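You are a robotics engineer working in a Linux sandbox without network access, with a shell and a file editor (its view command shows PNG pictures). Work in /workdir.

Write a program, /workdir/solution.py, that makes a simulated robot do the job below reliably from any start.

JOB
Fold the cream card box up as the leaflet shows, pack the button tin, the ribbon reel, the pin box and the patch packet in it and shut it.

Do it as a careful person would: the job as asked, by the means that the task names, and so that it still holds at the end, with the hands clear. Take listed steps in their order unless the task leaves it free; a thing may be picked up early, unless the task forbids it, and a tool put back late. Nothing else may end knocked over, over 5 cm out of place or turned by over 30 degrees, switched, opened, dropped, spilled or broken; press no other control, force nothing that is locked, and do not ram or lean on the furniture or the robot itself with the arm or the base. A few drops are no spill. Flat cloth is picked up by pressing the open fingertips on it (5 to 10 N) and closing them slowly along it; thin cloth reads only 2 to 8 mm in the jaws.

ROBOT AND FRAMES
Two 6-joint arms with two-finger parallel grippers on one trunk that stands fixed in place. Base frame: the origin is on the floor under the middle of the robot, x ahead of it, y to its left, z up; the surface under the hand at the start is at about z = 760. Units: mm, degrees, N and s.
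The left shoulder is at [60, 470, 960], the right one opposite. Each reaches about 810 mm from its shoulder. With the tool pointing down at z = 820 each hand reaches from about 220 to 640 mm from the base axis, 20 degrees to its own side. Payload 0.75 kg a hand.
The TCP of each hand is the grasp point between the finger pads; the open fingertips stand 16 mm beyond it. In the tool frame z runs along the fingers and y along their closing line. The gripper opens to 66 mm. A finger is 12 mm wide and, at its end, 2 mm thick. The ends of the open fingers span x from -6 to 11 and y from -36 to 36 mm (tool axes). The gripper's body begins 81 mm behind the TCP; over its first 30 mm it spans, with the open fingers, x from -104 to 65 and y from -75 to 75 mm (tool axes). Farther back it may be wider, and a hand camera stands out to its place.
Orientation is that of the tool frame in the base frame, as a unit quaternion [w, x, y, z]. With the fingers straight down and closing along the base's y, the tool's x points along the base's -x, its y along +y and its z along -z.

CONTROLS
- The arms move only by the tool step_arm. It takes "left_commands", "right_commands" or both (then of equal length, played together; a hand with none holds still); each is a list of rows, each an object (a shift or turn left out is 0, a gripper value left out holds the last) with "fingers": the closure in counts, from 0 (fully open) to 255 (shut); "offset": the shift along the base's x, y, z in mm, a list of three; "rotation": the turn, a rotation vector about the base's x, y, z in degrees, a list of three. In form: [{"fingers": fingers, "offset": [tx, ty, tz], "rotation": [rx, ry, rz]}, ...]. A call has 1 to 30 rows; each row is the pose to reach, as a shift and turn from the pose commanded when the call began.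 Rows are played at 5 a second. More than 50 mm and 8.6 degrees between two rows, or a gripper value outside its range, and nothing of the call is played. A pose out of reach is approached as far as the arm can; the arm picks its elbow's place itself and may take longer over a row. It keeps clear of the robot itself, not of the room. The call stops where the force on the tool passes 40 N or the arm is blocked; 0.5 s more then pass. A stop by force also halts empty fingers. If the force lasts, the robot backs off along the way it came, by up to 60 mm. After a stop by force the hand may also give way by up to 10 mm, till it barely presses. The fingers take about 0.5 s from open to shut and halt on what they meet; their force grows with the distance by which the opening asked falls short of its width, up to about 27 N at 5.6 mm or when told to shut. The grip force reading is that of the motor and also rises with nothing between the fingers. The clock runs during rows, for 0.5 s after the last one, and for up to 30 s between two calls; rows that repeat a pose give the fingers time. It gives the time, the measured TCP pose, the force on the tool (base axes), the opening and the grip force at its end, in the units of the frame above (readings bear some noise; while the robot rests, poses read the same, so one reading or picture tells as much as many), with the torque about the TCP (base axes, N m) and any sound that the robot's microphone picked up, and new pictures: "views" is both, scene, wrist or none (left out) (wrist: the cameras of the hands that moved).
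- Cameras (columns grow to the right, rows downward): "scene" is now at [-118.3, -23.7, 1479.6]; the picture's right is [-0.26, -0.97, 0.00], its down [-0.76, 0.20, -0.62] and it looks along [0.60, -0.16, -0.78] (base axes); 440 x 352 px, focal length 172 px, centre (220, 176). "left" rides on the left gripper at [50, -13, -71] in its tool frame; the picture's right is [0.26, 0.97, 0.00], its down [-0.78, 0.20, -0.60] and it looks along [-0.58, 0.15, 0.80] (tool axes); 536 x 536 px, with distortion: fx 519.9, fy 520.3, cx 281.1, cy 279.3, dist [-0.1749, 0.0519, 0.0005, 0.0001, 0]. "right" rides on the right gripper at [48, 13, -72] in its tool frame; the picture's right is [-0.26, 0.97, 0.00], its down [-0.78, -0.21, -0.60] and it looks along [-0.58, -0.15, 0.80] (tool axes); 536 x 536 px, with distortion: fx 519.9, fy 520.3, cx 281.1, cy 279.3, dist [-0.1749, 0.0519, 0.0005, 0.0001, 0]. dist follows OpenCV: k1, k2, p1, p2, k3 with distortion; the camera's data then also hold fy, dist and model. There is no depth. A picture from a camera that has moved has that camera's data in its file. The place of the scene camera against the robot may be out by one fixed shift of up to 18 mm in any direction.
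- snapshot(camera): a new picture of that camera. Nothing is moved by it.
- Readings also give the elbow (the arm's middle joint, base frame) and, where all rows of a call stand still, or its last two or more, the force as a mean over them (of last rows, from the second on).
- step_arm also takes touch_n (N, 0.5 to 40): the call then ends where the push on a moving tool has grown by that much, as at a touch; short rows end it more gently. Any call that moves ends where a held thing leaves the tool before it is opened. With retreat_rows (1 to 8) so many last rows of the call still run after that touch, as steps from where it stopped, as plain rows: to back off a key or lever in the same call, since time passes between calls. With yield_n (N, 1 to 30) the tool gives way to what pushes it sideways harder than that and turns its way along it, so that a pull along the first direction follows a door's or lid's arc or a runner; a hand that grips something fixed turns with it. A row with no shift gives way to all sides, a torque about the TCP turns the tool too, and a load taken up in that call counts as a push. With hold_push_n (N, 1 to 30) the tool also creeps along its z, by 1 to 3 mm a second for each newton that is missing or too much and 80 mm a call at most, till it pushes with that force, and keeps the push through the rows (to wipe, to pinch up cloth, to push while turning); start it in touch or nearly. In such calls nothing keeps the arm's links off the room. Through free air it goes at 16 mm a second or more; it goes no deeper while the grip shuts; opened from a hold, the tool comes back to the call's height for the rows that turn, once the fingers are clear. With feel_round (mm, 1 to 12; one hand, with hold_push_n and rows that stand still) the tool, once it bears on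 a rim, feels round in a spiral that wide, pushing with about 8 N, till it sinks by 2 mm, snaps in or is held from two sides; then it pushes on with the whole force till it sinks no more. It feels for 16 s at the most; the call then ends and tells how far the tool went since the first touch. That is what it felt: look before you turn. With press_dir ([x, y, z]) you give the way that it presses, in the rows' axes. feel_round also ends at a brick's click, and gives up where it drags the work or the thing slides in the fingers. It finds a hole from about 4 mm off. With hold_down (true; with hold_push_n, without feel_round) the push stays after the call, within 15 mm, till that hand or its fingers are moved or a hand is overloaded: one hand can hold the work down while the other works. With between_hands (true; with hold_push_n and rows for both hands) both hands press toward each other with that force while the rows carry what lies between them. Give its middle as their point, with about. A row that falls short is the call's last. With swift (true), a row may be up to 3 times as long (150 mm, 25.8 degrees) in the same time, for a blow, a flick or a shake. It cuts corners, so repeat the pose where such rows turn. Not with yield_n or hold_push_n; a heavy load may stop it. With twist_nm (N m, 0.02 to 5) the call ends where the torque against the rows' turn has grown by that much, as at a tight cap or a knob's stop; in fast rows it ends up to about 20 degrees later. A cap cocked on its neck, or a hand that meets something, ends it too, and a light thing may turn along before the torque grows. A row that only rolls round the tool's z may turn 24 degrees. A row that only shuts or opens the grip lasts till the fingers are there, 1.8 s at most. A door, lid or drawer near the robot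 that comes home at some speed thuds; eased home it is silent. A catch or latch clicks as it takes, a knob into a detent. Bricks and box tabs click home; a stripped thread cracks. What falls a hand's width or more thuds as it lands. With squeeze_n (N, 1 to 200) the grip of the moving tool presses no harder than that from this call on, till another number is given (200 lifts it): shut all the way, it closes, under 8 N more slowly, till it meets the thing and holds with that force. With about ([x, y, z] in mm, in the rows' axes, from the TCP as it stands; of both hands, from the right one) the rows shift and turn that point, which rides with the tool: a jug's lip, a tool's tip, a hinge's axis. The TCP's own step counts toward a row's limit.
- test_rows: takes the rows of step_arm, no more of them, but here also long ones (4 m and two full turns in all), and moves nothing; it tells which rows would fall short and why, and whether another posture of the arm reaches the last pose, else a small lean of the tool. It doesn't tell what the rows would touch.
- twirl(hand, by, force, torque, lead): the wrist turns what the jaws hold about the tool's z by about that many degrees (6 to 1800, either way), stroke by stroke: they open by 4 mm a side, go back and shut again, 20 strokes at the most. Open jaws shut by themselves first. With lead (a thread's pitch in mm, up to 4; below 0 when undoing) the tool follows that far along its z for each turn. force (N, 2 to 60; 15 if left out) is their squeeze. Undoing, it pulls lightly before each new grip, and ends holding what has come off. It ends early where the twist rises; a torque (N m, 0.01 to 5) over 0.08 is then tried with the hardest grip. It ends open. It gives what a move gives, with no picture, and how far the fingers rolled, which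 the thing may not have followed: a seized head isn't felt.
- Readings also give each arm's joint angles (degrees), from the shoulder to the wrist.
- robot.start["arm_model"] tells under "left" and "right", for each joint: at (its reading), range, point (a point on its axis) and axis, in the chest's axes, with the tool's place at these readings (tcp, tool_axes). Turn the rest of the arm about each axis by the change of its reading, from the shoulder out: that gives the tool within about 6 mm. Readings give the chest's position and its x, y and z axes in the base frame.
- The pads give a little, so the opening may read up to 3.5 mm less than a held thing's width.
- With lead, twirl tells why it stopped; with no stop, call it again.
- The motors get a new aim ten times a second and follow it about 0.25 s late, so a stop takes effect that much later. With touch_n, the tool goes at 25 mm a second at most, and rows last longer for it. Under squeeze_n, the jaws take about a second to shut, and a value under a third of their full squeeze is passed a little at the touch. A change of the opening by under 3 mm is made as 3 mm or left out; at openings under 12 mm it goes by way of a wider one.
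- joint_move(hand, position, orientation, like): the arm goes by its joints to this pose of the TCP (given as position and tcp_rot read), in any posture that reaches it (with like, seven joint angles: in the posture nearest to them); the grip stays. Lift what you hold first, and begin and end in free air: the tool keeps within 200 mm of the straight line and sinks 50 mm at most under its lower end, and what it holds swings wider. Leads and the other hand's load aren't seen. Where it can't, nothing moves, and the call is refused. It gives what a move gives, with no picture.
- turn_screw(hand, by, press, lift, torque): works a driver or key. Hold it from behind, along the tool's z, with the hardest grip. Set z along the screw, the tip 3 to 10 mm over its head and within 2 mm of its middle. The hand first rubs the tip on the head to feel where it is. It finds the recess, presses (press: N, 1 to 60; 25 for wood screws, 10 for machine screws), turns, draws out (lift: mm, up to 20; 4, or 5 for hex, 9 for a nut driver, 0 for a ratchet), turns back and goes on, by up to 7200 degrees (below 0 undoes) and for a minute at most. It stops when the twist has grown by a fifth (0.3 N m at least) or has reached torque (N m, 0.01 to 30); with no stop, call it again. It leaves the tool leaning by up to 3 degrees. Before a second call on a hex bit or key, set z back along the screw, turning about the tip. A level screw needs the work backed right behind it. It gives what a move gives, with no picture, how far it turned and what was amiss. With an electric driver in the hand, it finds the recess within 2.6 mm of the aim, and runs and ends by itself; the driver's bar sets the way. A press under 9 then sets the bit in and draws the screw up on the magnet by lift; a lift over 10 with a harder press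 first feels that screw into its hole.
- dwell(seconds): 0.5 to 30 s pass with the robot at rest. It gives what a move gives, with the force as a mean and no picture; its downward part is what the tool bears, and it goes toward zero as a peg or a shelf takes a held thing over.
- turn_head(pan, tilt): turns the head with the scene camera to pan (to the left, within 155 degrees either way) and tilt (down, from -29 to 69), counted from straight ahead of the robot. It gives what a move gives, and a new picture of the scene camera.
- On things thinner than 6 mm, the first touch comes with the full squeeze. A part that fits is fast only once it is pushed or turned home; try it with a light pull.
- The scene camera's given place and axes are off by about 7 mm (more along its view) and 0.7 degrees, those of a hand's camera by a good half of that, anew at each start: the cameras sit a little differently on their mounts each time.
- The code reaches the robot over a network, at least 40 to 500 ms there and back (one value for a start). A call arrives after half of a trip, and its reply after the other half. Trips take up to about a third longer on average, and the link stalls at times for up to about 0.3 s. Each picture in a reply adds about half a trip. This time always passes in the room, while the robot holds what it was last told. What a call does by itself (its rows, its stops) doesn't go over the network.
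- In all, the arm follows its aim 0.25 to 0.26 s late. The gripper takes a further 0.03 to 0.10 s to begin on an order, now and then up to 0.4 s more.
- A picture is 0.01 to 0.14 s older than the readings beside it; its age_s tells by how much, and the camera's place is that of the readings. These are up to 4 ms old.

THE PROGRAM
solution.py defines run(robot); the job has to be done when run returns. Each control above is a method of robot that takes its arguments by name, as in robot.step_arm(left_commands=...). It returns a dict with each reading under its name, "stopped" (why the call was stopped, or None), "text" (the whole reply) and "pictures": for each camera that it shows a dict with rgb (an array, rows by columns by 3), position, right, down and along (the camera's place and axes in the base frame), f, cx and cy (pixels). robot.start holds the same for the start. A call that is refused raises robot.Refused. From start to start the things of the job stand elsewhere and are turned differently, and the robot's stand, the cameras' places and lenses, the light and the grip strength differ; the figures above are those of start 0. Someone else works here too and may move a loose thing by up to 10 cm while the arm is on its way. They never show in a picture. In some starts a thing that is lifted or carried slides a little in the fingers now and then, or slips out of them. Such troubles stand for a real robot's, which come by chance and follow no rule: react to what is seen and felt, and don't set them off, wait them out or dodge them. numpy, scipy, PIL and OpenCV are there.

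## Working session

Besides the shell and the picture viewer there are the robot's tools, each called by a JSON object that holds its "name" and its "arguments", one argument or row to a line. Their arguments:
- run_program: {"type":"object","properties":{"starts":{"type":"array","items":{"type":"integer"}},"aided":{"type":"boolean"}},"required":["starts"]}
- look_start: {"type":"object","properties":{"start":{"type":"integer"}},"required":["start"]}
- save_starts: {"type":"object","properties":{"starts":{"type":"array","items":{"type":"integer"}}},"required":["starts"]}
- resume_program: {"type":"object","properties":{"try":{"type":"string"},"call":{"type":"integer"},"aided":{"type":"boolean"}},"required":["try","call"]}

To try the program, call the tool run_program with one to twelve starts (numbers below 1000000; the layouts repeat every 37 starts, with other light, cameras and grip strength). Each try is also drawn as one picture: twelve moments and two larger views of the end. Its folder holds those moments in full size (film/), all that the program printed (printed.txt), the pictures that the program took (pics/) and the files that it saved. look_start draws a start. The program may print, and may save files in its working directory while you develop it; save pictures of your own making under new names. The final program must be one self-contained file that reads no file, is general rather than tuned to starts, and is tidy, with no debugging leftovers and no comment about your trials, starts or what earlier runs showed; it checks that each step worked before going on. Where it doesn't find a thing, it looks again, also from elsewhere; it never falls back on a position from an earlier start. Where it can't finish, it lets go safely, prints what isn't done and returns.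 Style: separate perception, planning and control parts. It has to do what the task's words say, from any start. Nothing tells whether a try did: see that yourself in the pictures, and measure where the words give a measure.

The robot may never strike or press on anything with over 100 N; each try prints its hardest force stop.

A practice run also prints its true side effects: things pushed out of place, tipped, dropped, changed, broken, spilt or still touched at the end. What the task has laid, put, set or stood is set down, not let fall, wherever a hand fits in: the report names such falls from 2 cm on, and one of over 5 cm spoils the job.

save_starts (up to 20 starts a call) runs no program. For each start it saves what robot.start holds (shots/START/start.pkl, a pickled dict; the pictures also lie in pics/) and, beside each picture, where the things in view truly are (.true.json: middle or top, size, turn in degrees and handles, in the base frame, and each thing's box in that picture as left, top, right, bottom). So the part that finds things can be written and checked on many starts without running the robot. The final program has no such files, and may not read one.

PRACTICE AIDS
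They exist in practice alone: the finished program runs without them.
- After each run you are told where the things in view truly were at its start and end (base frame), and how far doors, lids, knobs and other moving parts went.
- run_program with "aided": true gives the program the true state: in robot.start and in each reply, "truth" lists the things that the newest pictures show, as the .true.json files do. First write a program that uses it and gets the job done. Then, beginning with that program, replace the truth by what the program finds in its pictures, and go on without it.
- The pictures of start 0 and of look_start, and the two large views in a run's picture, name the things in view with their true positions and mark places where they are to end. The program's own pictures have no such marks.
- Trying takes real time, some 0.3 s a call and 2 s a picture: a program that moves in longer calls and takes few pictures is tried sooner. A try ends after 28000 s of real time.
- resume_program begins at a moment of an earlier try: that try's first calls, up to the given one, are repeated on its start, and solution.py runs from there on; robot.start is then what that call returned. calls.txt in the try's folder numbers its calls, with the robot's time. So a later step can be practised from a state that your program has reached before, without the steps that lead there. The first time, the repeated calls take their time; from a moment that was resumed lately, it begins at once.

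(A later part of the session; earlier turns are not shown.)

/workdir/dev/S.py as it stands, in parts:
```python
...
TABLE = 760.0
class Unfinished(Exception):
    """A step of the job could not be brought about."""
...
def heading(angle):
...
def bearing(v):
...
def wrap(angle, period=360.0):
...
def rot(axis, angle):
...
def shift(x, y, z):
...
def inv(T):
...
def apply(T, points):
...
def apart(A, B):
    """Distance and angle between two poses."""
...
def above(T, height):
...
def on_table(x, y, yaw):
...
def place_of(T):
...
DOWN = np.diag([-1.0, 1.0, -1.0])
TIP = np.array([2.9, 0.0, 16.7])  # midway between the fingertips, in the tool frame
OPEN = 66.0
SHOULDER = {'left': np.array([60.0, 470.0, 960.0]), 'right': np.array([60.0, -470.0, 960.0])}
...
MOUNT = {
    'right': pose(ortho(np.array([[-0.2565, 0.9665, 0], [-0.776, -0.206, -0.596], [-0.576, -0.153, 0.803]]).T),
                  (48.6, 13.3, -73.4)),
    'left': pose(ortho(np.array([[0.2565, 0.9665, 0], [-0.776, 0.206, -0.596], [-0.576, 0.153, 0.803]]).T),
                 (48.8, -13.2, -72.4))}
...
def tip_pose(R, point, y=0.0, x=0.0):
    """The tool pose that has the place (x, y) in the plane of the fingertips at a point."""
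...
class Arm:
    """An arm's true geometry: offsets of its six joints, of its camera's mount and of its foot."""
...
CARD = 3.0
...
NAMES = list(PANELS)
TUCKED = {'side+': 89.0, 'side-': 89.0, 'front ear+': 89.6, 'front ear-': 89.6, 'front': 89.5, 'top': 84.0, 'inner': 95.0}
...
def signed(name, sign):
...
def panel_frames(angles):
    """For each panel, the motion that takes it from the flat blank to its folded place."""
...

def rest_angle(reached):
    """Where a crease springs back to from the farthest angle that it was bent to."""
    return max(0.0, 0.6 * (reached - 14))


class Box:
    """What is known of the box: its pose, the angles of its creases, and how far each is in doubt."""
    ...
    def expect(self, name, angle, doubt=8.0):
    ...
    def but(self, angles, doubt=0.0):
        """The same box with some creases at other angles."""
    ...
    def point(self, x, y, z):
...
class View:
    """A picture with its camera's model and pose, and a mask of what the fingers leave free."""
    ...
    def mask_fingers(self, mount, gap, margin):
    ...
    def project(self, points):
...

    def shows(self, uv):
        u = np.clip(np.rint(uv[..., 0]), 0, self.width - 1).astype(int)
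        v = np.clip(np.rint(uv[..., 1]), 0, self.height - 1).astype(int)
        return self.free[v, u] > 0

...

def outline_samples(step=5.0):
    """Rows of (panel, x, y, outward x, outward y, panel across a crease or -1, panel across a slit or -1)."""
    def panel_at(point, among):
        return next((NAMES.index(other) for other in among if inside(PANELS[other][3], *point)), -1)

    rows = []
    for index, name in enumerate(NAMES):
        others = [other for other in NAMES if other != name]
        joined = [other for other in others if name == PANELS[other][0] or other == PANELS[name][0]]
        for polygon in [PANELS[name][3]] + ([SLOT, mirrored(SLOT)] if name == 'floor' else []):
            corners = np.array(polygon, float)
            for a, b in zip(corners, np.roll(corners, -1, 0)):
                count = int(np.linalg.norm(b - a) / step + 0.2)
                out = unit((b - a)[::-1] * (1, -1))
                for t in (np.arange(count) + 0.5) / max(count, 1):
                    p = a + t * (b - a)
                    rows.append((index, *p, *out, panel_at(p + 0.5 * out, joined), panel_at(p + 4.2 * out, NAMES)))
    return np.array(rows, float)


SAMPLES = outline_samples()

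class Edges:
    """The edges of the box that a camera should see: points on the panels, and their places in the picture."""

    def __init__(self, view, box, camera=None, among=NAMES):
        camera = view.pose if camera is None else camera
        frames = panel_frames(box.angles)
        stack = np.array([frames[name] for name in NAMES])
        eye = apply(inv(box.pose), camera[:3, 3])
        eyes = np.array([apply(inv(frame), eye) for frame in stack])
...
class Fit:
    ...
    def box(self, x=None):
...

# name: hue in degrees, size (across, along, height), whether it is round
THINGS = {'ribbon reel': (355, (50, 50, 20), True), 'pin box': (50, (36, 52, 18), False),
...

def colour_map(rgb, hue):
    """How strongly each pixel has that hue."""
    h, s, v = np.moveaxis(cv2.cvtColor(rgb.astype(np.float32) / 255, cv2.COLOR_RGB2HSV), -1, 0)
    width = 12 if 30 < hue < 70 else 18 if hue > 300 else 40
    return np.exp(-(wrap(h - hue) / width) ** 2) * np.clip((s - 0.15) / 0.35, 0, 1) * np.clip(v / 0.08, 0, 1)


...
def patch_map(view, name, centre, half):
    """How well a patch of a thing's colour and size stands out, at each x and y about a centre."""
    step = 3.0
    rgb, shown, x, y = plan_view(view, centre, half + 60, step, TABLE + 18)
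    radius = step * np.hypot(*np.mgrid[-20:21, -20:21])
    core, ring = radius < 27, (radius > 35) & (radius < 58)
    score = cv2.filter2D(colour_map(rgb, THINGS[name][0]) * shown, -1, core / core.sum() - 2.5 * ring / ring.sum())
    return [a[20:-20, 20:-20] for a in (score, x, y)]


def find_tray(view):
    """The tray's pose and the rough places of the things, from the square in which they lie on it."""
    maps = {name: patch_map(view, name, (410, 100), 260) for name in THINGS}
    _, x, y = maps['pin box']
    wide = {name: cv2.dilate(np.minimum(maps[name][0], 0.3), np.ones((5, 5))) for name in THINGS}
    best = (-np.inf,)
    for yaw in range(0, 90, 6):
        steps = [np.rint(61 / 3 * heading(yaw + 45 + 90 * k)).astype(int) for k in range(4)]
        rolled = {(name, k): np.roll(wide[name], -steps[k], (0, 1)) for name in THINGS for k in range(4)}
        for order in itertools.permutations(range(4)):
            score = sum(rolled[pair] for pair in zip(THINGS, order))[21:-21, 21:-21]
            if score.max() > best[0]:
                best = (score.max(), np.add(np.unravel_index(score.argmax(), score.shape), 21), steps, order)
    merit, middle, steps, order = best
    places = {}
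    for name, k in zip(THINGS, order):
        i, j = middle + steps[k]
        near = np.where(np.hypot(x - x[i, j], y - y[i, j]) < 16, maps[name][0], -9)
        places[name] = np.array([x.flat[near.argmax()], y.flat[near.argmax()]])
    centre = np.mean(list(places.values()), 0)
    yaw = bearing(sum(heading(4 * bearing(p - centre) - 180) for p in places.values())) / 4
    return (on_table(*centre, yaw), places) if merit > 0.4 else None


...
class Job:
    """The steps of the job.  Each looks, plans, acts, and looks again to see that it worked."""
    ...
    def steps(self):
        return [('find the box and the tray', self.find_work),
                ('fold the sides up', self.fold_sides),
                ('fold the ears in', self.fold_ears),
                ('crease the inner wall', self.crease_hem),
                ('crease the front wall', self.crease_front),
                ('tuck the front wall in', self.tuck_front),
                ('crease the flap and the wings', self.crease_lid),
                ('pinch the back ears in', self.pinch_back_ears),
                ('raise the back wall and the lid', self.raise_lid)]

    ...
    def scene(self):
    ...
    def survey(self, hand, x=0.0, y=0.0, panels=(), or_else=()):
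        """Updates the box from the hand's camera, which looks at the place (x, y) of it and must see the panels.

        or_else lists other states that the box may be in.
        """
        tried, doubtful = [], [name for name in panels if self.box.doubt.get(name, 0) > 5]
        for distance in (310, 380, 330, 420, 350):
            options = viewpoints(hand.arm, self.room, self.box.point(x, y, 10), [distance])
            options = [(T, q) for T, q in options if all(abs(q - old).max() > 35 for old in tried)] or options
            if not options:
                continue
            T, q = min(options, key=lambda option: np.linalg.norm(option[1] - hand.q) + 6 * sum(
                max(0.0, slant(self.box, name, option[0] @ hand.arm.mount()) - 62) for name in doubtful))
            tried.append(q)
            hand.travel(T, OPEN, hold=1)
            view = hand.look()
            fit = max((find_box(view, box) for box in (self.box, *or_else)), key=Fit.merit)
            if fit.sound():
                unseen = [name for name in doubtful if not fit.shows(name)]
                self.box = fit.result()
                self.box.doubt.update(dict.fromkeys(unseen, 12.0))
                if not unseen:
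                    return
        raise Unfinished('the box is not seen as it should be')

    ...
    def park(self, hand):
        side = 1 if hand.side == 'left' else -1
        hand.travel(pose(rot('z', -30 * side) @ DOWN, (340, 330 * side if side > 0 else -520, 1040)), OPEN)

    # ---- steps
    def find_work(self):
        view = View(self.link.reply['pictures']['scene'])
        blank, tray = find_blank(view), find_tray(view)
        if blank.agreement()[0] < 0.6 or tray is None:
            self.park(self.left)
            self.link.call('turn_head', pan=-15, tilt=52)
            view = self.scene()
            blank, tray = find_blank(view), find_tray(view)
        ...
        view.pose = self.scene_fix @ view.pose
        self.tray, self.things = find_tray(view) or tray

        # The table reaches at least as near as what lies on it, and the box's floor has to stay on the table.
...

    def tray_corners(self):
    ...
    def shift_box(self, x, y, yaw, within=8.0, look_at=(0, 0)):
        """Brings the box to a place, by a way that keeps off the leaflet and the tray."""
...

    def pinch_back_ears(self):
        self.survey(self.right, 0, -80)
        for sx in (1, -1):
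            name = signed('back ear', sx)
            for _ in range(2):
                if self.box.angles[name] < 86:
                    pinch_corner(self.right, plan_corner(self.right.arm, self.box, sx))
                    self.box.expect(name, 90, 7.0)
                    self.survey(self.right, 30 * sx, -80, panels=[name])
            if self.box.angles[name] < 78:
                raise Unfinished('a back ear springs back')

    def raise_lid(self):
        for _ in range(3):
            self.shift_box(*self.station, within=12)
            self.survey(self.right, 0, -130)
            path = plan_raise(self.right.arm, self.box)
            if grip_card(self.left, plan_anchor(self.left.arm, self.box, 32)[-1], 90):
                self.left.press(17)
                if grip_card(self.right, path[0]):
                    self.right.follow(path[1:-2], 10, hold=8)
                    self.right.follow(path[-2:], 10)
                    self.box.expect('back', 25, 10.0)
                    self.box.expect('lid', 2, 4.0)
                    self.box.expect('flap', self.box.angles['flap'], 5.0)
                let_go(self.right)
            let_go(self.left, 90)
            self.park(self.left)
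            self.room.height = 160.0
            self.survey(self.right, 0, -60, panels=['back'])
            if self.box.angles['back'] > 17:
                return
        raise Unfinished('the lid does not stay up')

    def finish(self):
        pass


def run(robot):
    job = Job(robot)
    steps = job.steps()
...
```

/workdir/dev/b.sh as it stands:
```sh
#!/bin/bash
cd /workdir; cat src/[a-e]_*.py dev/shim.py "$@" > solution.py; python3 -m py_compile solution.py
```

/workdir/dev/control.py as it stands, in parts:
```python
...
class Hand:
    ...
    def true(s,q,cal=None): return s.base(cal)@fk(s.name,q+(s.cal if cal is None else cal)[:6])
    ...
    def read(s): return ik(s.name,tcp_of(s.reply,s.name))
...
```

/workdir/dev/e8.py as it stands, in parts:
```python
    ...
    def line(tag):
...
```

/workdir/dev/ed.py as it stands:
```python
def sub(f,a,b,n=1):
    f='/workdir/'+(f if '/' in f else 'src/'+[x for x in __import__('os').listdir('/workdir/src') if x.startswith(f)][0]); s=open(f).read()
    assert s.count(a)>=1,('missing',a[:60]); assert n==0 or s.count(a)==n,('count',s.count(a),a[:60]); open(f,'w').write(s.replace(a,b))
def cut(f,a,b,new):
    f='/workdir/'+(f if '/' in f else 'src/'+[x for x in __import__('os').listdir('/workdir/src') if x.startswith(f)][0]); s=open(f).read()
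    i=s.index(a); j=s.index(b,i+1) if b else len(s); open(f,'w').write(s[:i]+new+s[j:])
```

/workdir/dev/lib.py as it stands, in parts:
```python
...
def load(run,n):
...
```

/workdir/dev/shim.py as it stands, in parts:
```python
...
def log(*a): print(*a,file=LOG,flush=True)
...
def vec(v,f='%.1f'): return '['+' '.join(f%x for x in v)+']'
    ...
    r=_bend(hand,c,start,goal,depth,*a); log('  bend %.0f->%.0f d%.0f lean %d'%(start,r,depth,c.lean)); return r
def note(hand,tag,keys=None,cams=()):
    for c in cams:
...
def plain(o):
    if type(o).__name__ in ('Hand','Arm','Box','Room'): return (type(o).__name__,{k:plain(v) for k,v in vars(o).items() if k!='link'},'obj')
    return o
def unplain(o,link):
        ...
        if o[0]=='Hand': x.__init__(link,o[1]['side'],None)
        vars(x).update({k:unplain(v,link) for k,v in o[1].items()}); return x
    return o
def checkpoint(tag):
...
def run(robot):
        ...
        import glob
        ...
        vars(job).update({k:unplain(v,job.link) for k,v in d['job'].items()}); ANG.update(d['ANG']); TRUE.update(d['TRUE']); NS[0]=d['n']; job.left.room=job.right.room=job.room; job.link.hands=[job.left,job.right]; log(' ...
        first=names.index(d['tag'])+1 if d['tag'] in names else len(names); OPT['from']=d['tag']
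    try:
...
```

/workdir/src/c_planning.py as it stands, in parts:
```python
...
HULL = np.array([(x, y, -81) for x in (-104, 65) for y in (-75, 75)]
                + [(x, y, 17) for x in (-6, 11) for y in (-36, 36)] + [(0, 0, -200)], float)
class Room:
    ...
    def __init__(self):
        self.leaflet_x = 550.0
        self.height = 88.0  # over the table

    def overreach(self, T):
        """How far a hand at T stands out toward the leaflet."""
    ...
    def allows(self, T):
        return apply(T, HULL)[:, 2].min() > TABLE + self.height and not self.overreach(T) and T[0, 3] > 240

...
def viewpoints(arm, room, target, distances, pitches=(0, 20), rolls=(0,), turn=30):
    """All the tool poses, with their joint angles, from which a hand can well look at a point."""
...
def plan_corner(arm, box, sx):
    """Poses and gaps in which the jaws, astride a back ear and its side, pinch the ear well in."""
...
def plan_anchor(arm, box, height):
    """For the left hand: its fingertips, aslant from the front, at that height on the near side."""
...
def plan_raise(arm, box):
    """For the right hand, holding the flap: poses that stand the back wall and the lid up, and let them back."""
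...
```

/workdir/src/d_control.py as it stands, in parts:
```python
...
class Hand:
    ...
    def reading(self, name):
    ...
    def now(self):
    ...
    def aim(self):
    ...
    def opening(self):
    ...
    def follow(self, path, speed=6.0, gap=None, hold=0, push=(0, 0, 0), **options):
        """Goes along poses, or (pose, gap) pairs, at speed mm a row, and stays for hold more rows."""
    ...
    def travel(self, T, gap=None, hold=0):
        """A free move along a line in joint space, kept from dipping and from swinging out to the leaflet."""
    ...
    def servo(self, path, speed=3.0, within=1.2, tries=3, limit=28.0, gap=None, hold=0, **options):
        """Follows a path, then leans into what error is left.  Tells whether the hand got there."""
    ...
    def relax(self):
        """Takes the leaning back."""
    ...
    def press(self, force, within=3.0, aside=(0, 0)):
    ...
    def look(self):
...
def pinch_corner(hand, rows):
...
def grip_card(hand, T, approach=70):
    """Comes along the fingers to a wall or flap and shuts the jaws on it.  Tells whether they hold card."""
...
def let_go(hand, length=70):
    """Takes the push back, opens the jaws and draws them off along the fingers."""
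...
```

View /workdir/v/a.png

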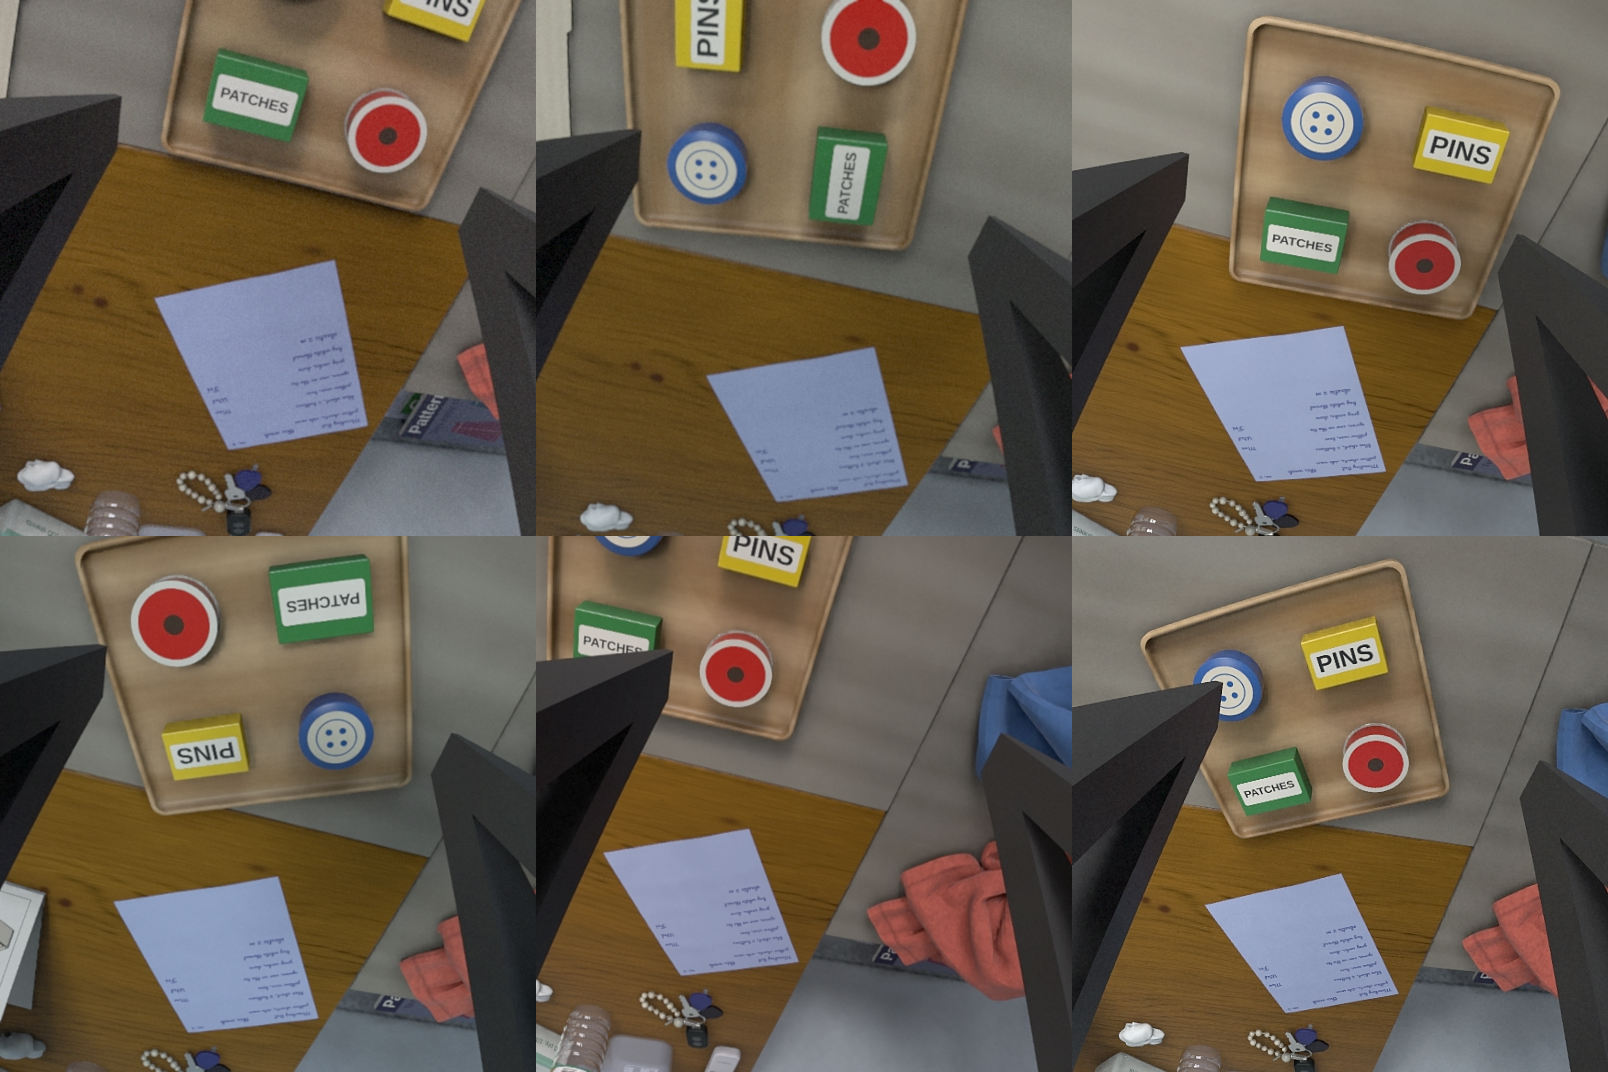

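```bash
cd /workdir/dev && cat > p1.py <<'EOF'
from ed import *
cut('b',"# name: hue in degrees","def colour_map","")
sub('b',"THINGS[name][0]) * shown","THINGS[name][0]) * shown")
open('/workdir/src/a_geometry.py','a').write('''
    def rim(self):
        """Points along the edges of the panels that stand off the table."""
        frames = panel_frames(self.angles)
        stack = np.array([frames[name] for name in NAMES])[SAMPLES[:, 0].astype(int)]
        points = np.einsum('nij,nj->ni', stack[:, :3], np.c_[SAMPLES[:, 1:3], [(CARD / 2, 1)] * len(SAMPLES)])
        return apply(self.pose, points[points[:, 2] > 8])


# ======================================================================================
# Model of the things to pack
# ======================================================================================

# name: hue in degrees, size (long, short, height), whether it is round
THINGS = {'ribbon reel': (355, (50, 50, 20), True), 'pin box': (50, (52, 36, 18), False),
          'patch packet': (130, (56, 42, 20), False), 'button tin': (225, (49, 49, 20), True)}
SHELF = TABLE + 3.3  # the floors of the tray and of the box


class Thing:
    """A thing that lies at (x, y, yaw), with its size as it lies."""

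    def __init__(self, name, place, size=None):
        self.name, self.place = name, np.array(place, float)
        self.size, self.round = size or THINGS[name][1], THINGS[name][2]

    def pose(self):
        return pose(rot('z', self.place[2]), (*self.place[:2], SHELF))

    def outline(self):
        """Points round its foot and its top."""
        ring = np.array([heading(angle) for angle in range(0, 360, 15)])
        ring = ring if self.round else ring / abs(ring).max(1, keepdims=True)
        return apply(self.pose(), [(x, y, z) for z in (0, self.size[2]) for x, y in ring * self.size[:2] / 2])
''')
# the samples belong to the model
s=open('/workdir/src/b_perception.py').read(); i=s.index('def outline_samples'); j=s.index('class Edges'); block=s[i:j]
open('/workdir/src/b_perception.py','w').write(s[:i]+s[j:])
sub('a',"def rest_angle(",block+"def rest_angle(")
sub('b','''    def shows(self, uv):''','''    def on_level(self, uv, height):
        """Roughly, the point at that height that shows at a pixel."""
        ray = self.pose[:3, :3] @ (*(uv - self.centre) / self.focal, 1)
        return self.pose[:3, 3] + ray * (height - self.pose[2, 3]) / min(ray[2], -0.05)

    def shows(self, uv):''')
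open('/workdir/src/b_perception.py','a').write('''

def fit_thing(view, name, patch):
    """The thing whose silhouette fits a patch of pixels best, and how many mm it is out."""
    directions = np.array([heading(angle) for angle in range(0, 360, 12)]).T
    seen = (patch @ directions).max(0)
    middle = view.on_level(patch.mean(0), SHELF + 10)
    scale = np.linalg.norm(middle - view.pose[:3, 3]) / view.focal[0]
    _, (long, short, height), is_round = THINGS[name]
    fits = []
    for size in [(long, short, height)] + ([] if is_round else [(long, height, short)]):
        def misfit(x):
            return np.r_[((view.project(Thing(name, x[:3], size).outline()) @ directions).max(0) - seen) * scale - x[3],
                         0.7 * (x[3] - (2.5 if name == 'ribbon reel' else 0.0))]  # the reel has a white rim

        for yaw in (0,) if is_round else (0, 60, 120):
            solution = least_squares(misfit, (*middle[:2], yaw, 0), max_nfev=20)
            fits.append((Thing(name, solution.x[:3], size), np.sqrt(np.mean(solution.fun ** 2)) + 0.2 * (size[2] > height)))
    return min(fits, key=lambda fit: fit[1])


def find_thing(view, name):
    """A thing that shows whole in a picture by a hand's camera, or None."""
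    soft = cv2.GaussianBlur(view.rgb, (0, 0), 0.9)
    coloured = cv2.morphologyEx((colour_map(soft, THINGS[name][0], 0.3) > 0.4).astype(np.uint8), cv2.MORPH_OPEN, np.ones((2, 2)))
    clear = cv2.erode(view.free, np.ones((3, 3)))
    count, labels, stats, _ = cv2.connectedComponentsWithStats(cv2.dilate(coloured, np.ones((7, 7))))
    fits = []
    for k in np.flatnonzero(stats[:, cv2.CC_STAT_AREA] > 700):
        v, u = np.nonzero((labels == k) & (coloured > 0))
        if k and clear[v, u].all():
            fits.append(fit_thing(view, name, cv2.convexHull(np.c_[u, v].astype(np.int32))[:, 0] - 0.5))
    thing, error = min(fits, key=lambda fit: fit[1], default=(None, np.inf))
    return thing if error < 2.0 else None
''')
sub('b','''def colour_map(rgb, hue):
    """How strongly each pixel has that hue."""''','''def colour_map(rgb, hue, pale=0.15):
    """How strongly each pixel has that hue; a saturation under pale does not count."""''')
sub('b',"np.clip((s - 0.15) / 0.35, 0, 1)","np.clip((s - pale) / 0.35, 0, 1)")
EOF
python3 p1.py; cd ..; cat src/[a-e]_*.py > dev/S.py; cat > dev/t10.py <<'EOF'
import S,pickle,json,glob,time
from S import *
ERR={}
_f=S.fit_thing
def f(v,n,p):
    r=_f(v,n,p); ERR.setdefault(n,[]).append(r[1]); return r
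S.fit_thing=f
res={n:[] for n in THINGS}; t0=time.time(); false=[]
for s in range(37):
    st=pickle.load(open('../shots/%d/start.pkl'%s,'rb')); v=View(st['pictures']['left']); v.mask_fingers(MOUNT['left'],66,14)
    tr=json.load(open('../shots/%d/pics/000_left.true.json'%s)); tr=tr if isinstance(tr,list) else tr.get('things',tr)
    tr={t['name']:t for t in tr}
    for n in THINGS:
        ERR.clear(); th=find_thing(v,n); t=tr.get(n); e=sorted(ERR.get(n,[]))
        bb=t and [x for k,x in t.items() if 'box' in k or 'pix' in k][0]
        whole=bool(t) and all(v.shows(np.array([[bb[i],bb[j]] for i in (0,2) for j in (1,3)])))
        if th is not None: res[n].append(e[0]); false+=e[1:2]
        if th is not None and (not t or np.hypot(*(th.place[:2]-t['centre'][:2]))>40 or th.size!=THINGS[n][1]): print('odd',s,n,th.place,th.size,t and t['centre'],e)
        if th is None and whole: print('miss',s,n,np.round(e,1))
for n,e in res.items(): print(n,len(e),np.round(np.percentile(e,[50,90,100]),2))
print(np.round(sorted(false)[:8],1),time.time()-t0)
EOF
cd dev; python3 t10.py
```

```text
odd 3 ribbon reel [344.02771701 142.53997566   2.42315746] (50, 50, 20) [370.0, 174.0, 774.0] [np.float64(0.5845821188550907)]
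miss 15 button tin []
miss 32 patch packet [3.2 5.1]
ribbon reel 28 [0.66 1.22 1.35]
pin box 25 [0.42 0.51 0.63]
patch packet 24 [0.58 0.68 0.92]
button tin 23 [0.67 0.95 1.26]
[2.3 4.1 4.3 4.7 5.  5.2 7.  7. ] 5.825632333755493
```

```bash
cd /workdir/dev && cat > p1.py <<'EOF'
from ed import *
sub('c','''        self.height = 88.0  # over the table
''','''        self.height = 88.0  # over the table
        self.fence_y = np.inf  # beyond it, the left hand is at work
''')
sub('c','''        return apply(T, HULL)[:, 2].min() > TABLE + self.height and not self.overreach(T) and T[0, 3] > 240''',
'''        _, y, z = apply(T, HULL).T
        return z.min() > TABLE + self.height and y.max() < self.fence_y and not self.overreach(T) and T[0, 3] > 240''')
open('/workdir/src/c_planning.py','a').write('''

def finger_room(T, gap, points):
    """How far the nearest of some points is from the fingers and the body of a hand."""
    x, y, z = apply(inv(T), points).T
    up, out = TIP[2] - z, abs(y) - gap / 2
    finger = np.max([abs(x - TIP[0]) - 4.9 - 0.41 * up, -out, out - 1.3 - 0.43 * up, -up], 0)
    body = np.max([-104 - x, x - 65, abs(y) - 75, z + 81], 0)
    return min(finger.min(), body.min())


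class Hold:
    """A way to hold a thing: turned by yaw about it, and leaning by pitch about the closing line."""
    LIFT = 70.0  # a thing is carried this high

    def __init__(self, thing, yaw, pitch):
        self.yaw, self.width = yaw, thing.size[0 if yaw % 180 == 90 else 1]
        self.tool = tip_pose(rot('z', yaw) @ rot('y', pitch) @ DOWN, (0, 0, 5 + 0.08 * abs(pitch)))
        self.cost = 0.3 * abs(pitch) + 0.5 * (self.width - thing.size[1])
        self.wide, self.narrow = min(OPEN, self.width + 22.0), self.width + 8.0

    def on(self, thing):
        return thing.pose() @ self.tool

    def merit(self, arm, thing, obstacles, gap):
        """How well it suits the arm and the room round a thing; -inf if it can't be done."""
        T = self.on(thing)
        ease = arm.ease(T, above(T, self.LIFT))
        room = finger_room(T, gap, obstacles) if ease > 2 else 0.0
        return min(ease, 10) + 2 * min(room, 6) - self.cost if room > 0.5 else -np.inf


def holds(arm, thing, obstacles):
    """The holds in which an arm can take a thing, the best first."""
    options = [Hold(thing, yaw, pitch) for yaw in range(0, 360, 30 if thing.round else 90)
               for pitch in (0, 10, -10, 20, -20)]
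    rated = [(hold.merit(arm, thing, obstacles, hold.wide), hold) for hold in options]
    return [hold for merit, hold in sorted(rated, key=lambda pair: -pair[0]) if merit > -np.inf]


def spacing(thing, obstacles):
    """How far a thing keeps from other things' outlines."""
    return np.linalg.norm(thing.outline()[:24, None, :2] - obstacles[:, :2], axis=2).min()


def plan_packing(arm, box, thing, others, obstacles):
    """A hold on a thing and its place in the box, corners first; None if the arm can't do it."""
    spots = [(box.point(x, y, 0)[:2], 9 * (x == 0) + 9 * (y == -6) + 0.02 * y) for x in (-35, 0, 35) for y in (-40, -6, 28)]
    spots = [(spot, cost) for spot, cost in spots if all(np.hypot(*(spot - other.place[:2])) > 45 for other in others)]
    for hold in holds(arm, thing, obstacles):
        rated = []
        for (spot, cost), turn in itertools.product(spots, range(0, 360, 90)):
            laid = Thing(thing.name, (*spot, place_of(box.pose)[2] + turn - hold.yaw), thing.size)
            free = spacing(laid, obstacles)
            if free > 4:
                rated.append((hold.merit(arm, laid, obstacles, hold.narrow) + 0.3 * min(free, 10) - cost, laid))
        merit, laid = max(rated, key=lambda pair: pair[0], default=(-np.inf, None))
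        if merit > -np.inf:
            return hold, laid
    return None


def plan_relay(giver, taker, thing, obstacles, nearest_x):
    """A hold on a thing, and a free place for it that both arms reach; None if there is none."""
    spots = np.array(list(itertools.product(np.arange(nearest_x, 500, 8), np.arange(-130, 130, 8))))
    free = np.linalg.norm(spots[:, None] - obstacles[:, :2], axis=2).min(1)
    cost = np.max([np.linalg.norm(spots - shoulder[:2], axis=1) for shoulder in SHOULDER.values()], 0) - 3 * np.minimum(free, 52)
    takes = holds(giver, thing, obstacles)[:8]
    for spot in [spots[k] for k in np.argsort(cost) if free[k] > 38][:25]:
        for turn, hold in itertools.product((0, 180, 30, 210, -30, 150, 60, 240), takes):
            laid = Thing(thing.name, (*spot, bearing(spot - SHOULDER[taker.side][:2]) + turn), thing.size)
            if hold.merit(giver, laid, obstacles, hold.narrow) > -np.inf and holds(taker, laid, obstacles):
                return hold, laid
    return None
''')
open('/workdir/src/d_control.py','a').write('''

def lower(hand, T):
    """Goes straight down to a pose, stage by stage.  Tells whether the way was free."""
    for height in (46, 26, 6):
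        if hand.aim()[2, 3] > T[2, 3] + height:
            hand.follow([above(T, height)], 7)
            if hand.error()[2] > 12:
                return False
    hand.servo([], within=1.0, tries=2, limit=14)
    hand.follow([T], 2, hold=1)
    return hand.error()[2] < 12


def holding(hand, hold):
    return abs(hand.opening() - hold.width + 1) < 5 and hand.reading('grasp_force') > 3


def take(hand, hold, thing):
    """Grips a thing from above and lifts it.  Tells whether it came along."""
    T = hold.on(thing)
    hand.servo([(above(T, 50), hold.wide)], 10, tries=1)
    if lower(hand, T):
        hand.follow([], gap=0.0, hold=8, squeeze_n=14)
    if not holding(hand, hold):
        hand.follow([], gap=hold.wide, hold=3)
    hand.relax()
    hand.follow([above(T, 8)], 3)
    hand.follow([above(T, hold.LIFT)], 10)
    return hand.gap == 0 and holding(hand, hold)


def put(hand, hold, thing):
    """Carries a held thing to its place and sets it down.  Tells whether the hand is rid of it."""
    T = hold.on(thing)
    hand.travel(above(T, hold.LIFT))
    hand.servo([], within=1.5, tries=2)
    if holding(hand, hold) and (lower(hand, T) or not holding(hand, hold)):
        hand.follow([above(T, -1.5)], 2, hold=1)
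        hand.follow([], gap=hold.narrow, hold=3)
        hand.follow([above(T, 26)], 5)
    hand.relax()
    hand.follow([above(T, hold.LIFT)], 10)
    return hand.gap > 0 or not holding(hand, hold)
''')
sub('e',"""                ('pinch the back ears in', self.pinch_back_ears),
                ('raise the back wall and the lid', self.raise_lid)]""","""                ('raise the back wall and the lid', self.raise_lid),
                ('pack the things', self.pack)]""")
sub('e',"""            hand.travel(T, OPEN, hold=1)
            view = hand.look()
            fit = max(""","""            hand.travel(T, None if hand.gap == 0 and hand.opening() > 15 else OPEN, hold=1)
            view = hand.look()
            fit = max(""")
sub('e',"""        hand.travel(pose(rot('z', -30 * side) @ DOWN, (340, 330 * side if side > 0 else -520, 1040)), OPEN)
""","""        T = pose(rot('z', -30 * side) @ DOWN, (340, 330 * side if side > 0 else -520, 1040))
        if apart(hand.aim(), T)[0] > 5:
            hand.travel(T, OPEN)

    def alone(self, hand):
        \"\"\"The hand, once the other one is out of its way.\"\"\"
        self.park(self.left if hand is self.right else self.right)
        return hand
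""")
sub('e',"""        self.tray, self.things = find_tray(view) or tray
""","""        self.tray, places = find_tray(view) or tray
        self.things = {name: Thing(name, (*places[name], place_of(self.tray)[2])) for name in THINGS}
""")
cut('e',"    def pinch_back_ears","    def finish",'''    def pinch_back_ears(self):
        """Takes the back ears out of the back wall's way."""
        for sx in (1, -1):
            name = signed('back ear', sx)
            for _ in range(3):
                if self.box.angles[name] < 86:
                    pinch_corner(self.right, plan_corner(self.right.arm, self.box, sx))
                    self.box.expect(name, 90, 7.0)
                    self.survey(self.right, 30 * sx, -110, panels=[name])

    def raise_lid(self):
        for _ in range(3):
            self.shift_box(*self.station, within=12)
            self.survey(self.alone(self.left), -30, 20)
            if grip_card(self.left, plan_anchor(self.left.arm, self.box, 32)[-1], 90):
                self.left.press(17)
                self.room.fence_y = self.box.pose[1, 3] - 20
                self.survey(self.right, 0, -130)
                self.pinch_back_ears()
                path = plan_raise(self.right.arm, self.box)
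                if grip_card(self.right, path[0]):
                    self.right.follow(path[1:-2], 10, hold=8)
                    self.right.follow(path[-2:], 10)
                    self.box.expect('back', 22, 10.0)
                    self.box.expect('lid', 4, 5.5)
                    self.box.expect('flap', self.box.angles['flap'], 5.0)
                let_go(self.right)
            let_go(self.left, 90)
            self.room.height, self.room.fence_y = 160.0, np.inf
            self.survey(self.alone(self.right), 0, -60, panels=['back'])
            if self.box.angles['back'] + self.box.angles['lid'] > 19:
                return
        raise Unfinished('the lid does not stay up')

    def note_things(self, view):
        """Updates the things that show in a picture, and gives their names."""
        seen = [thing for thing in (find_thing(view, name) for name in THINGS) if thing]
        self.things.update({thing.name: thing for thing in seen})
        return [thing.name for thing in seen]

    def likely_places(self, name):
        """Where to look for a thing: its last place, where the scene camera sees its colour, and round about."""
        last = self.things[name].place[:2]
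        yield from (last, last)
        self.park(self.alone(self.right))
        yield from colour_peaks(self.scene(), name, (430, -80), 400)
        yield from [self.box.point(0, y, 0)[:2] for y in (0, 140, -140)] + [self.tray[:2, 3]]
        yield from [last + 110 * heading(angle) for angle in range(0, 360, 60)]

    def locate(self, name):
        tried = []
        for place in self.likely_places(name):
            hand = self.left if place[1] > 60 else self.right
            options = viewpoints(hand.arm, self.room, np.r_[place, SHELF], (280, 340), pitches=(20, 35))
            options = [(T, q) for T, q in options if all(abs(q - old).max() > 50 for old in tried)] or options
            if options:
                T, q = min(options, key=lambda option: np.linalg.norm(option[1] - hand.q))
                tried = [q]
                self.alone(hand).travel(T, OPEN, hold=1)
                if name in self.note_things(hand.look()):
                    return
        raise Unfinished('the %s is nowhere to be seen' % name)

    def packed(self, name):
        x, y, _ = apply(inv(self.box.pose), self.things[name].outline()).T
        return abs(x).max() < 82 and y.min() > -84 and y.max() < 68

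    def obstacles(self, name):
        """Points that the fingers must keep off while they handle a thing."""
        edge = np.linspace(-92, 92, 30)
        rim = [point for t in edge for s in (-92, 92) for point in ((t, s, 12), (s, t, 12))]
        others = [thing.outline() for other, thing in self.things.items() if other != name]
        return np.vstack([self.box.rim(), apply(self.tray, rim)] + others)

    def plan_move(self, name):
        """The hand, hold and place for a thing: into the box, or else to where the right hand reaches it."""
        thing, obstacles = self.things[name], self.obstacles(name)
        others = [other for other in self.things.values() if other is not thing]
        plan = plan_packing(self.right.arm, self.box, thing, others, obstacles)
        if plan:
            return (self.right, *plan)
        for hand in (self.left, self.right):
            plan = plan_relay(hand.arm, self.right.arm, thing, obstacles, self.station_x - 70)
            if plan:
                return (hand, *plan)
        raise Unfinished('no hand gets hold of the %s' % name)

    def move_thing(self, name):
        hand, hold, laid = self.plan_move(name)
        planned = self.things[name]
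        over = above(hold.on(planned), hold.LIFT)
        self.alone(hand).travel(next(T for T in (over @ shift(30, 0, 0), over) if hand.arm.ease(T) > 0), OPEN, hold=2)
        if name not in self.note_things(hand.look()):
            return
        thing = self.things[name]
        thing.place[2] = planned.place[2] + (0 if thing.round else wrap(thing.place[2] - planned.place[2], 180))
        if thing.size == planned.size and max(apart(thing.pose(), planned.pose())) < 14 and take(hand, hold, thing):
            self.things[name] = laid
            if not put(hand, hold, laid):
                self.things[name] = thing
                put(hand, hold, thing)
                hand.follow([], gap=hold.narrow, hold=3)
        hand.follow([hand.over(hand.aim())], 18) if hand.arm.ease(hand.over(hand.aim())) > 0 else None

    def pack(self):
        for _ in range(16):
            loose = [name for name in THINGS if not self.packed(name)]
            if not loose:
                self.survey(self.alone(self.right))
                for name in set(THINGS) - set(self.note_things(self.right.look())):
                    self.locate(name)
                if all(self.packed(name) for name in THINGS):
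                    return
                continue
            name = min(loose, key=lambda other: np.hypot(*(self.things[other].place[:2] - SHOULDER['right'][:2])))
            self.locate(name)
            if not self.packed(name):
                self.move_thing(name)
                if self.packed(name):
                    self.locate(name)
                    self.survey(self.alone(self.right))
        raise Unfinished('they do not all stay in the box')

''')
sub('b',"def find_tray(view):",'''def colour_peaks(view, name, centre, half, count=3):
    """The places on the table that look most like a thing."""
    score, x, y = patch_map(view, name, centre, half)
    for _ in range(count):
        peak = np.array([x.flat[score.argmax()], y.flat[score.argmax()]])
        score[np.hypot(x - peak[0], y - peak[1]) < 90] = -np.inf
        yield peak


def find_tray(view):''')
sub('dev/shim.py',"('Hand','Arm','Box','Room'): return (type(o).__name__,{k:plain(v) for k,v in vars(o).items() if k!='link'},'obj')\n","('Hand','Arm','Box','Room','Thing'): return (type(o).__name__,{k:plain(v) for k,v in vars(o).items() if k!='link'},'obj')\n    if isinstance(o,dict): return {k:plain(v) for k,v in o.items()}\n")
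sub('dev/shim.py',"        vars(x).update({k:unplain(v,link) for k,v in o[1].items()}); return x\n","        if o[0]=='Room': x.__init__()\n        vars(x).update({k:unplain(v,link) for k,v in o[1].items()}); return x\n    if isinstance(o,dict): return {k:unplain(v,link) for k,v in o.items()}\n")
sub('dev/shim.py',"        first=names.index","""        job.things={n:t if isinstance(t,Thing) else Thing(n,(*t,place_of(job.tray)[2])) for n,t in job.things.items()}
        if job.box.angles['front']>80 and job.box.doubt.get('front',0)>0: job.box=job.box.but(TUCKED)
        first=names.index""")
sub('dev/shim.py',"def note(hand","""_note_things=Job.note_things
def note_things(self,view):
    r=_note_things(self,view)
    log(' t%.0f things v%d'%(now(),NS[0]),' '.join('%s%s%s'%(n.split()[-1],vec(self.things[n].place,'%.0f'),vec(self.things[n].place[:2]-TRUE[n]['centre'][:2],'%.0f') if n in TRUE else '') for n in r)); return r
Job.note_things=note_things
_take,_put=take,put
def take(hand,hold,thing):
    r=_take(hand,hold,thing); log('  take',thing.name,hand.side[0],hold.yaw,'c%.0f'%hold.cost,r,'g%.1f/%.0f'%(hand.opening(),hand.reading('grasp_force'))); return r
def put(hand,hold,thing):
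    r=_put(hand,hold,thing); log('  put',vec(thing.place,'%.0f'),r,'g%.1f'%hand.opening()); return r
def note(hand""")
EOF
python3 p1.py; cd ..; cat src/[a-e]_*.py > dev/S.py; cat > dev/t11.py <<'EOF'
import json,time,pickle
from S import *
np.set_printoptions(precision=0,suppress=True,linewidth=200)
class H: 
    def __init__(s,side): s.arm=Arm(side); s.side=side
for s in range(37):
    tr=json.load(open('../shots/%d/pics/000_scene.true.json'%s)); tr=tr if isinstance(tr,list) else tr.get('things',tr); tr={t['name']:t for t in tr}
    if any(n not in tr for n in list(THINGS)+['wooden tray','cream card box']): print(s,'n/a'); continue
    j=object.__new__(Job); j.right,j.left=H('right'),H('left'); t=tr['wooden tray']; j.tray=on_table(*t['centre'][:2],t['yaw'])
    b=tr['cream card box']; b=Box(on_table(*b['centre'][:2],b['yaw']-180))
    nearest=min(j.tray_corners()[:,0].min(),b.point(-147,146,0)[0],b.point(-147,-146,0)[0]); j.station_x=float(np.clip(nearest+110,388,410))
    j.box=Box(on_table(j.station_x,min(-238,j.tray_corners()[:,1].min()-105),0),{**TUCKED,'back ear+':88,'back ear-':88,'flap':55,'wing+':97,'wing-':97,'back':22,'lid':5})
    j.things={n:Thing(n,(*tr[n]['centre'][:2],tr[n]['yaw']+90)) for n in THINGS}; out=[]; t0=time.time()
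    try:
        for _ in range(9):
            loose=[n for n in THINGS if not j.packed(n)]
            if not loose: break
            n=min(loose,key=lambda o:np.hypot(*(j.things[o].place[:2]-SHOULDER['right'][:2])))
            h,hold,laid=j.plan_move(n); room=finger_room(hold.on(laid),hold.narrow,j.obstacles(n)); j.things[n]=laid
            out.append('%s%s/c%.0f/r%.0f'%(h.side[0].upper(),'' if j.packed(n) else '(%.0f,%.0f)'%tuple(laid.place[:2]),hold.cost,room))
    except Unfinished as e: out.append(str(e))
    print(s,j.tray[:2,3],' '.join(out),'%.0fs'%(time.time()-t0))
EOF
cd dev; python3 t11.py
```

```text
0 [362.  93.] R/c3/r11 R/c6/r11 L(318,-50)/c0/r25 R/c0/r14 L(318,-50)/c0/r22 R/c0/r8 0s
1 [353.  92.] R/c3/r11 R/c10/r6 L(318,-50)/c0/r38 R/c0/r14 L(318,-50)/c0/r37 R/c0/r8 0s
2 [417. 123.] R/c6/r8 L(340,-18)/c0/r28 R/c0/r8 L(340,-18)/c0/r28 R/c0/r10 L(340,-18)/c0/r28 R/c0/r8 0s
3 [360. 114.] R/c3/r11 R/c6/r12 L(318,-66)/c3/r35 R/c0/r11 L(318,-58)/c0/r31 R/c0/r6 0s
4 [389. 135.] R/c6/r8 L(318,-2)/c0/r34 R/c0/r13 L(318,-2)/c0/r34 R/c0/r14 L(318,-2)/c0/r32 R/c0/r8 0s
5 [378. 128.] R/c6/r8 L(318,-18)/c0/r31 R/c0/r8 L(318,-18)/c0/r29 R/c0/r10 L(318,-18)/c0/r29 R/c0/r8 0s
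6 [460.  33.] R/c10/r8 R/c3/r6 L(340,-50)/c6/r27 R/c0/r8 L(340,-50)/c3/r32 R/c0/r8 0s
7 [441.  72.] R/c3/r14 R/c6/r8 L(338,-50)/c0/r37 R/c0/r14 L(338,-50)/c0/r38 R/c0/r13 0s
8 [458.  88.] R/c6/r8 L(340,-2)/c0/r25 R/c0/r8 L(340,-2)/c10/r15 R/c0/r11 L(340,-2)/c0/r23 R/c0/r8 0s
9 [428.  16.] R/c0/r14 R/c6/r12 R/c6/r6 L(396,-2)/c0/r21 R/c0/r6 0s
10 [399. 209.] L(318,-2)/c0/r53 R/c0/r8 L(318,-2)/c0/r53 R/c0/r9 L(318,-2)/c0/r53 R/c0/r8 L(318,-2)/c0/r53 R/c0/r11 0s
11 [434.  87.] R/c3/r11 L(318,-18)/c0/r23 R/c0/r8 L(318,-18)/c3/r18 R/c0/r11 L(318,-18)/c0/r20 R/c0/r8 0s
12 [472.  28.] R/c3/r15 R/c3/r11 L(340,-50)/c0/r37 R/c0/r6 L(340,-58)/c13/r17 R/c0/r11 0s
13 [435.  25.] R/c0/r8 R/c3/r8 R/c6/r7 L(395,-2)/c3/r27 R/c3/r9 0s
14 [385. 135.] R/c6/r8 L(318,-18)/c0/r33 R/c0/r8 L(318,-18)/c0/r33 R/c0/r10 L(318,-18)/c0/r33 R/c0/r8 0s
15 [385.  75.] R/c0/r8 R/c6/r7 R/c6/r7 L(350,30)/c0/r19 R/c3/r9 0s
16 [379. 208.] L(318,-2)/c0/r53 R/c0/r8 L(318,-2)/c0/r53 R/c0/r9 L(318,-2)/c0/r53 R/c0/r8 L(318,-2)/c0/r53 R/c0/r11 0s
17 [381.  83.] R/c3/r11 R/c6/r11 R/c14/r6 L(342,38)/c0/r16 R/c3/r7 0s
18 [408. 181.] L(318,-2)/c0/r53 R/c0/r14 L(318,-2)/c0/r53 R/c0/r13 L(318,-2)/c0/r53 R/c0/r14 L(318,-2)/c0/r53 R/c0/r8 0s
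19 [372. 107.] R/c3/r11 R/c14/r7 L(318,-26)/c0/r32 R/c0/r10 L(318,-26)/c0/r31 R/c0/r8 0s
20 [378.  67.] R/c0/r13 R/c6/r12 R/c13/r5 L(334,38)/c0/r18 R/c0/r7 0s
21 [437.  78.] R/c3/r11 L(338,-74)/c6/r35 R/c0/r13 L(338,-74)/c6/r35 R/c0/r14 L(402,38)/c0/r18 R/c6/r6 0s
22 [418.  93.] R/c3/r11 R/c14/r7 L(338,-42)/c0/r27 R/c0/r10 L(338,-42)/c0/r27 R/c0/r8 0s
23 [425.  88.] R/c3/r11 L(338,-74)/c6/r33 R/c0/r8 L(338,-74)/c6/r35 R/c0/r11 L(394,38)/c0/r17 R/c3/r6 0s
24 [425. 136.] R/c6/r11 L(322,-2)/c0/r42 R/c0/r8 L(322,-2)/c0/r42 R/c0/r6 L(322,-2)/c0/r42 R/c0/r14 0s
25 [427. 146.] R/c6/r8 L(318,-2)/c0/r48 R/c0/r8 L(318,-2)/c0/r48 R/c0/r11 L(318,-2)/c0/r48 R/c0/r8 0s
26 [407.  -4.] R/c0/r17 R/c0/r13 R/c3/r11 R/c14/r6 0s
27 [354. 136.] R/c6/r8 L(318,-18)/c0/r28 R/c0/r8 L(318,-18)/c0/r26 R/c0/r10 L(318,-18)/c0/r24 R/c0/r8 0s
28 [401. 130.] R/c6/r8 L(318,-26)/c0/r42 R/c0/r12 L(318,-26)/c0/r42 R/c0/r13 L(318,-26)/c0/r42 R/c0/r9 0s
29 [402.  64.] R/c0/r17 R/c6/r8 R/c6/r8 L(358,30)/c0/r22 R/c3/r12 0s
30 [459.  30.] R/c0/r14 R/c6/r12 R/c6/r6 L(335,-18)/c3/r8 R/c0/r6 0s
31 n/a
32 n/a
33 [414.  36.] R/c0/r8 R/c3/r7 R/c6/r8 L(391,-2)/c0/r28 R/c0/r10 0s
34 [420. 154.] L(340,-2)/c0/r42 R/c0/r14 L(340,-2)/c0/r42 R/c0/r13 L(340,-2)/c0/r42 R/c0/r14 L(340,-2)/c0/r42 R/c0/r8 0s
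35 [406.  98.] R/c3/r11 R/c14/r7 L(318,-34)/c0/r34 R/c0/r10 L(318,-34)/c0/r34 R/c0/r8 0s
36 [350. 118.] R/c3/r15 R/c6/r8 L(318,-26)/c0/r32 R/c0/r6 L(318,-26)/c0/r33 R/c0/r11 0s
```

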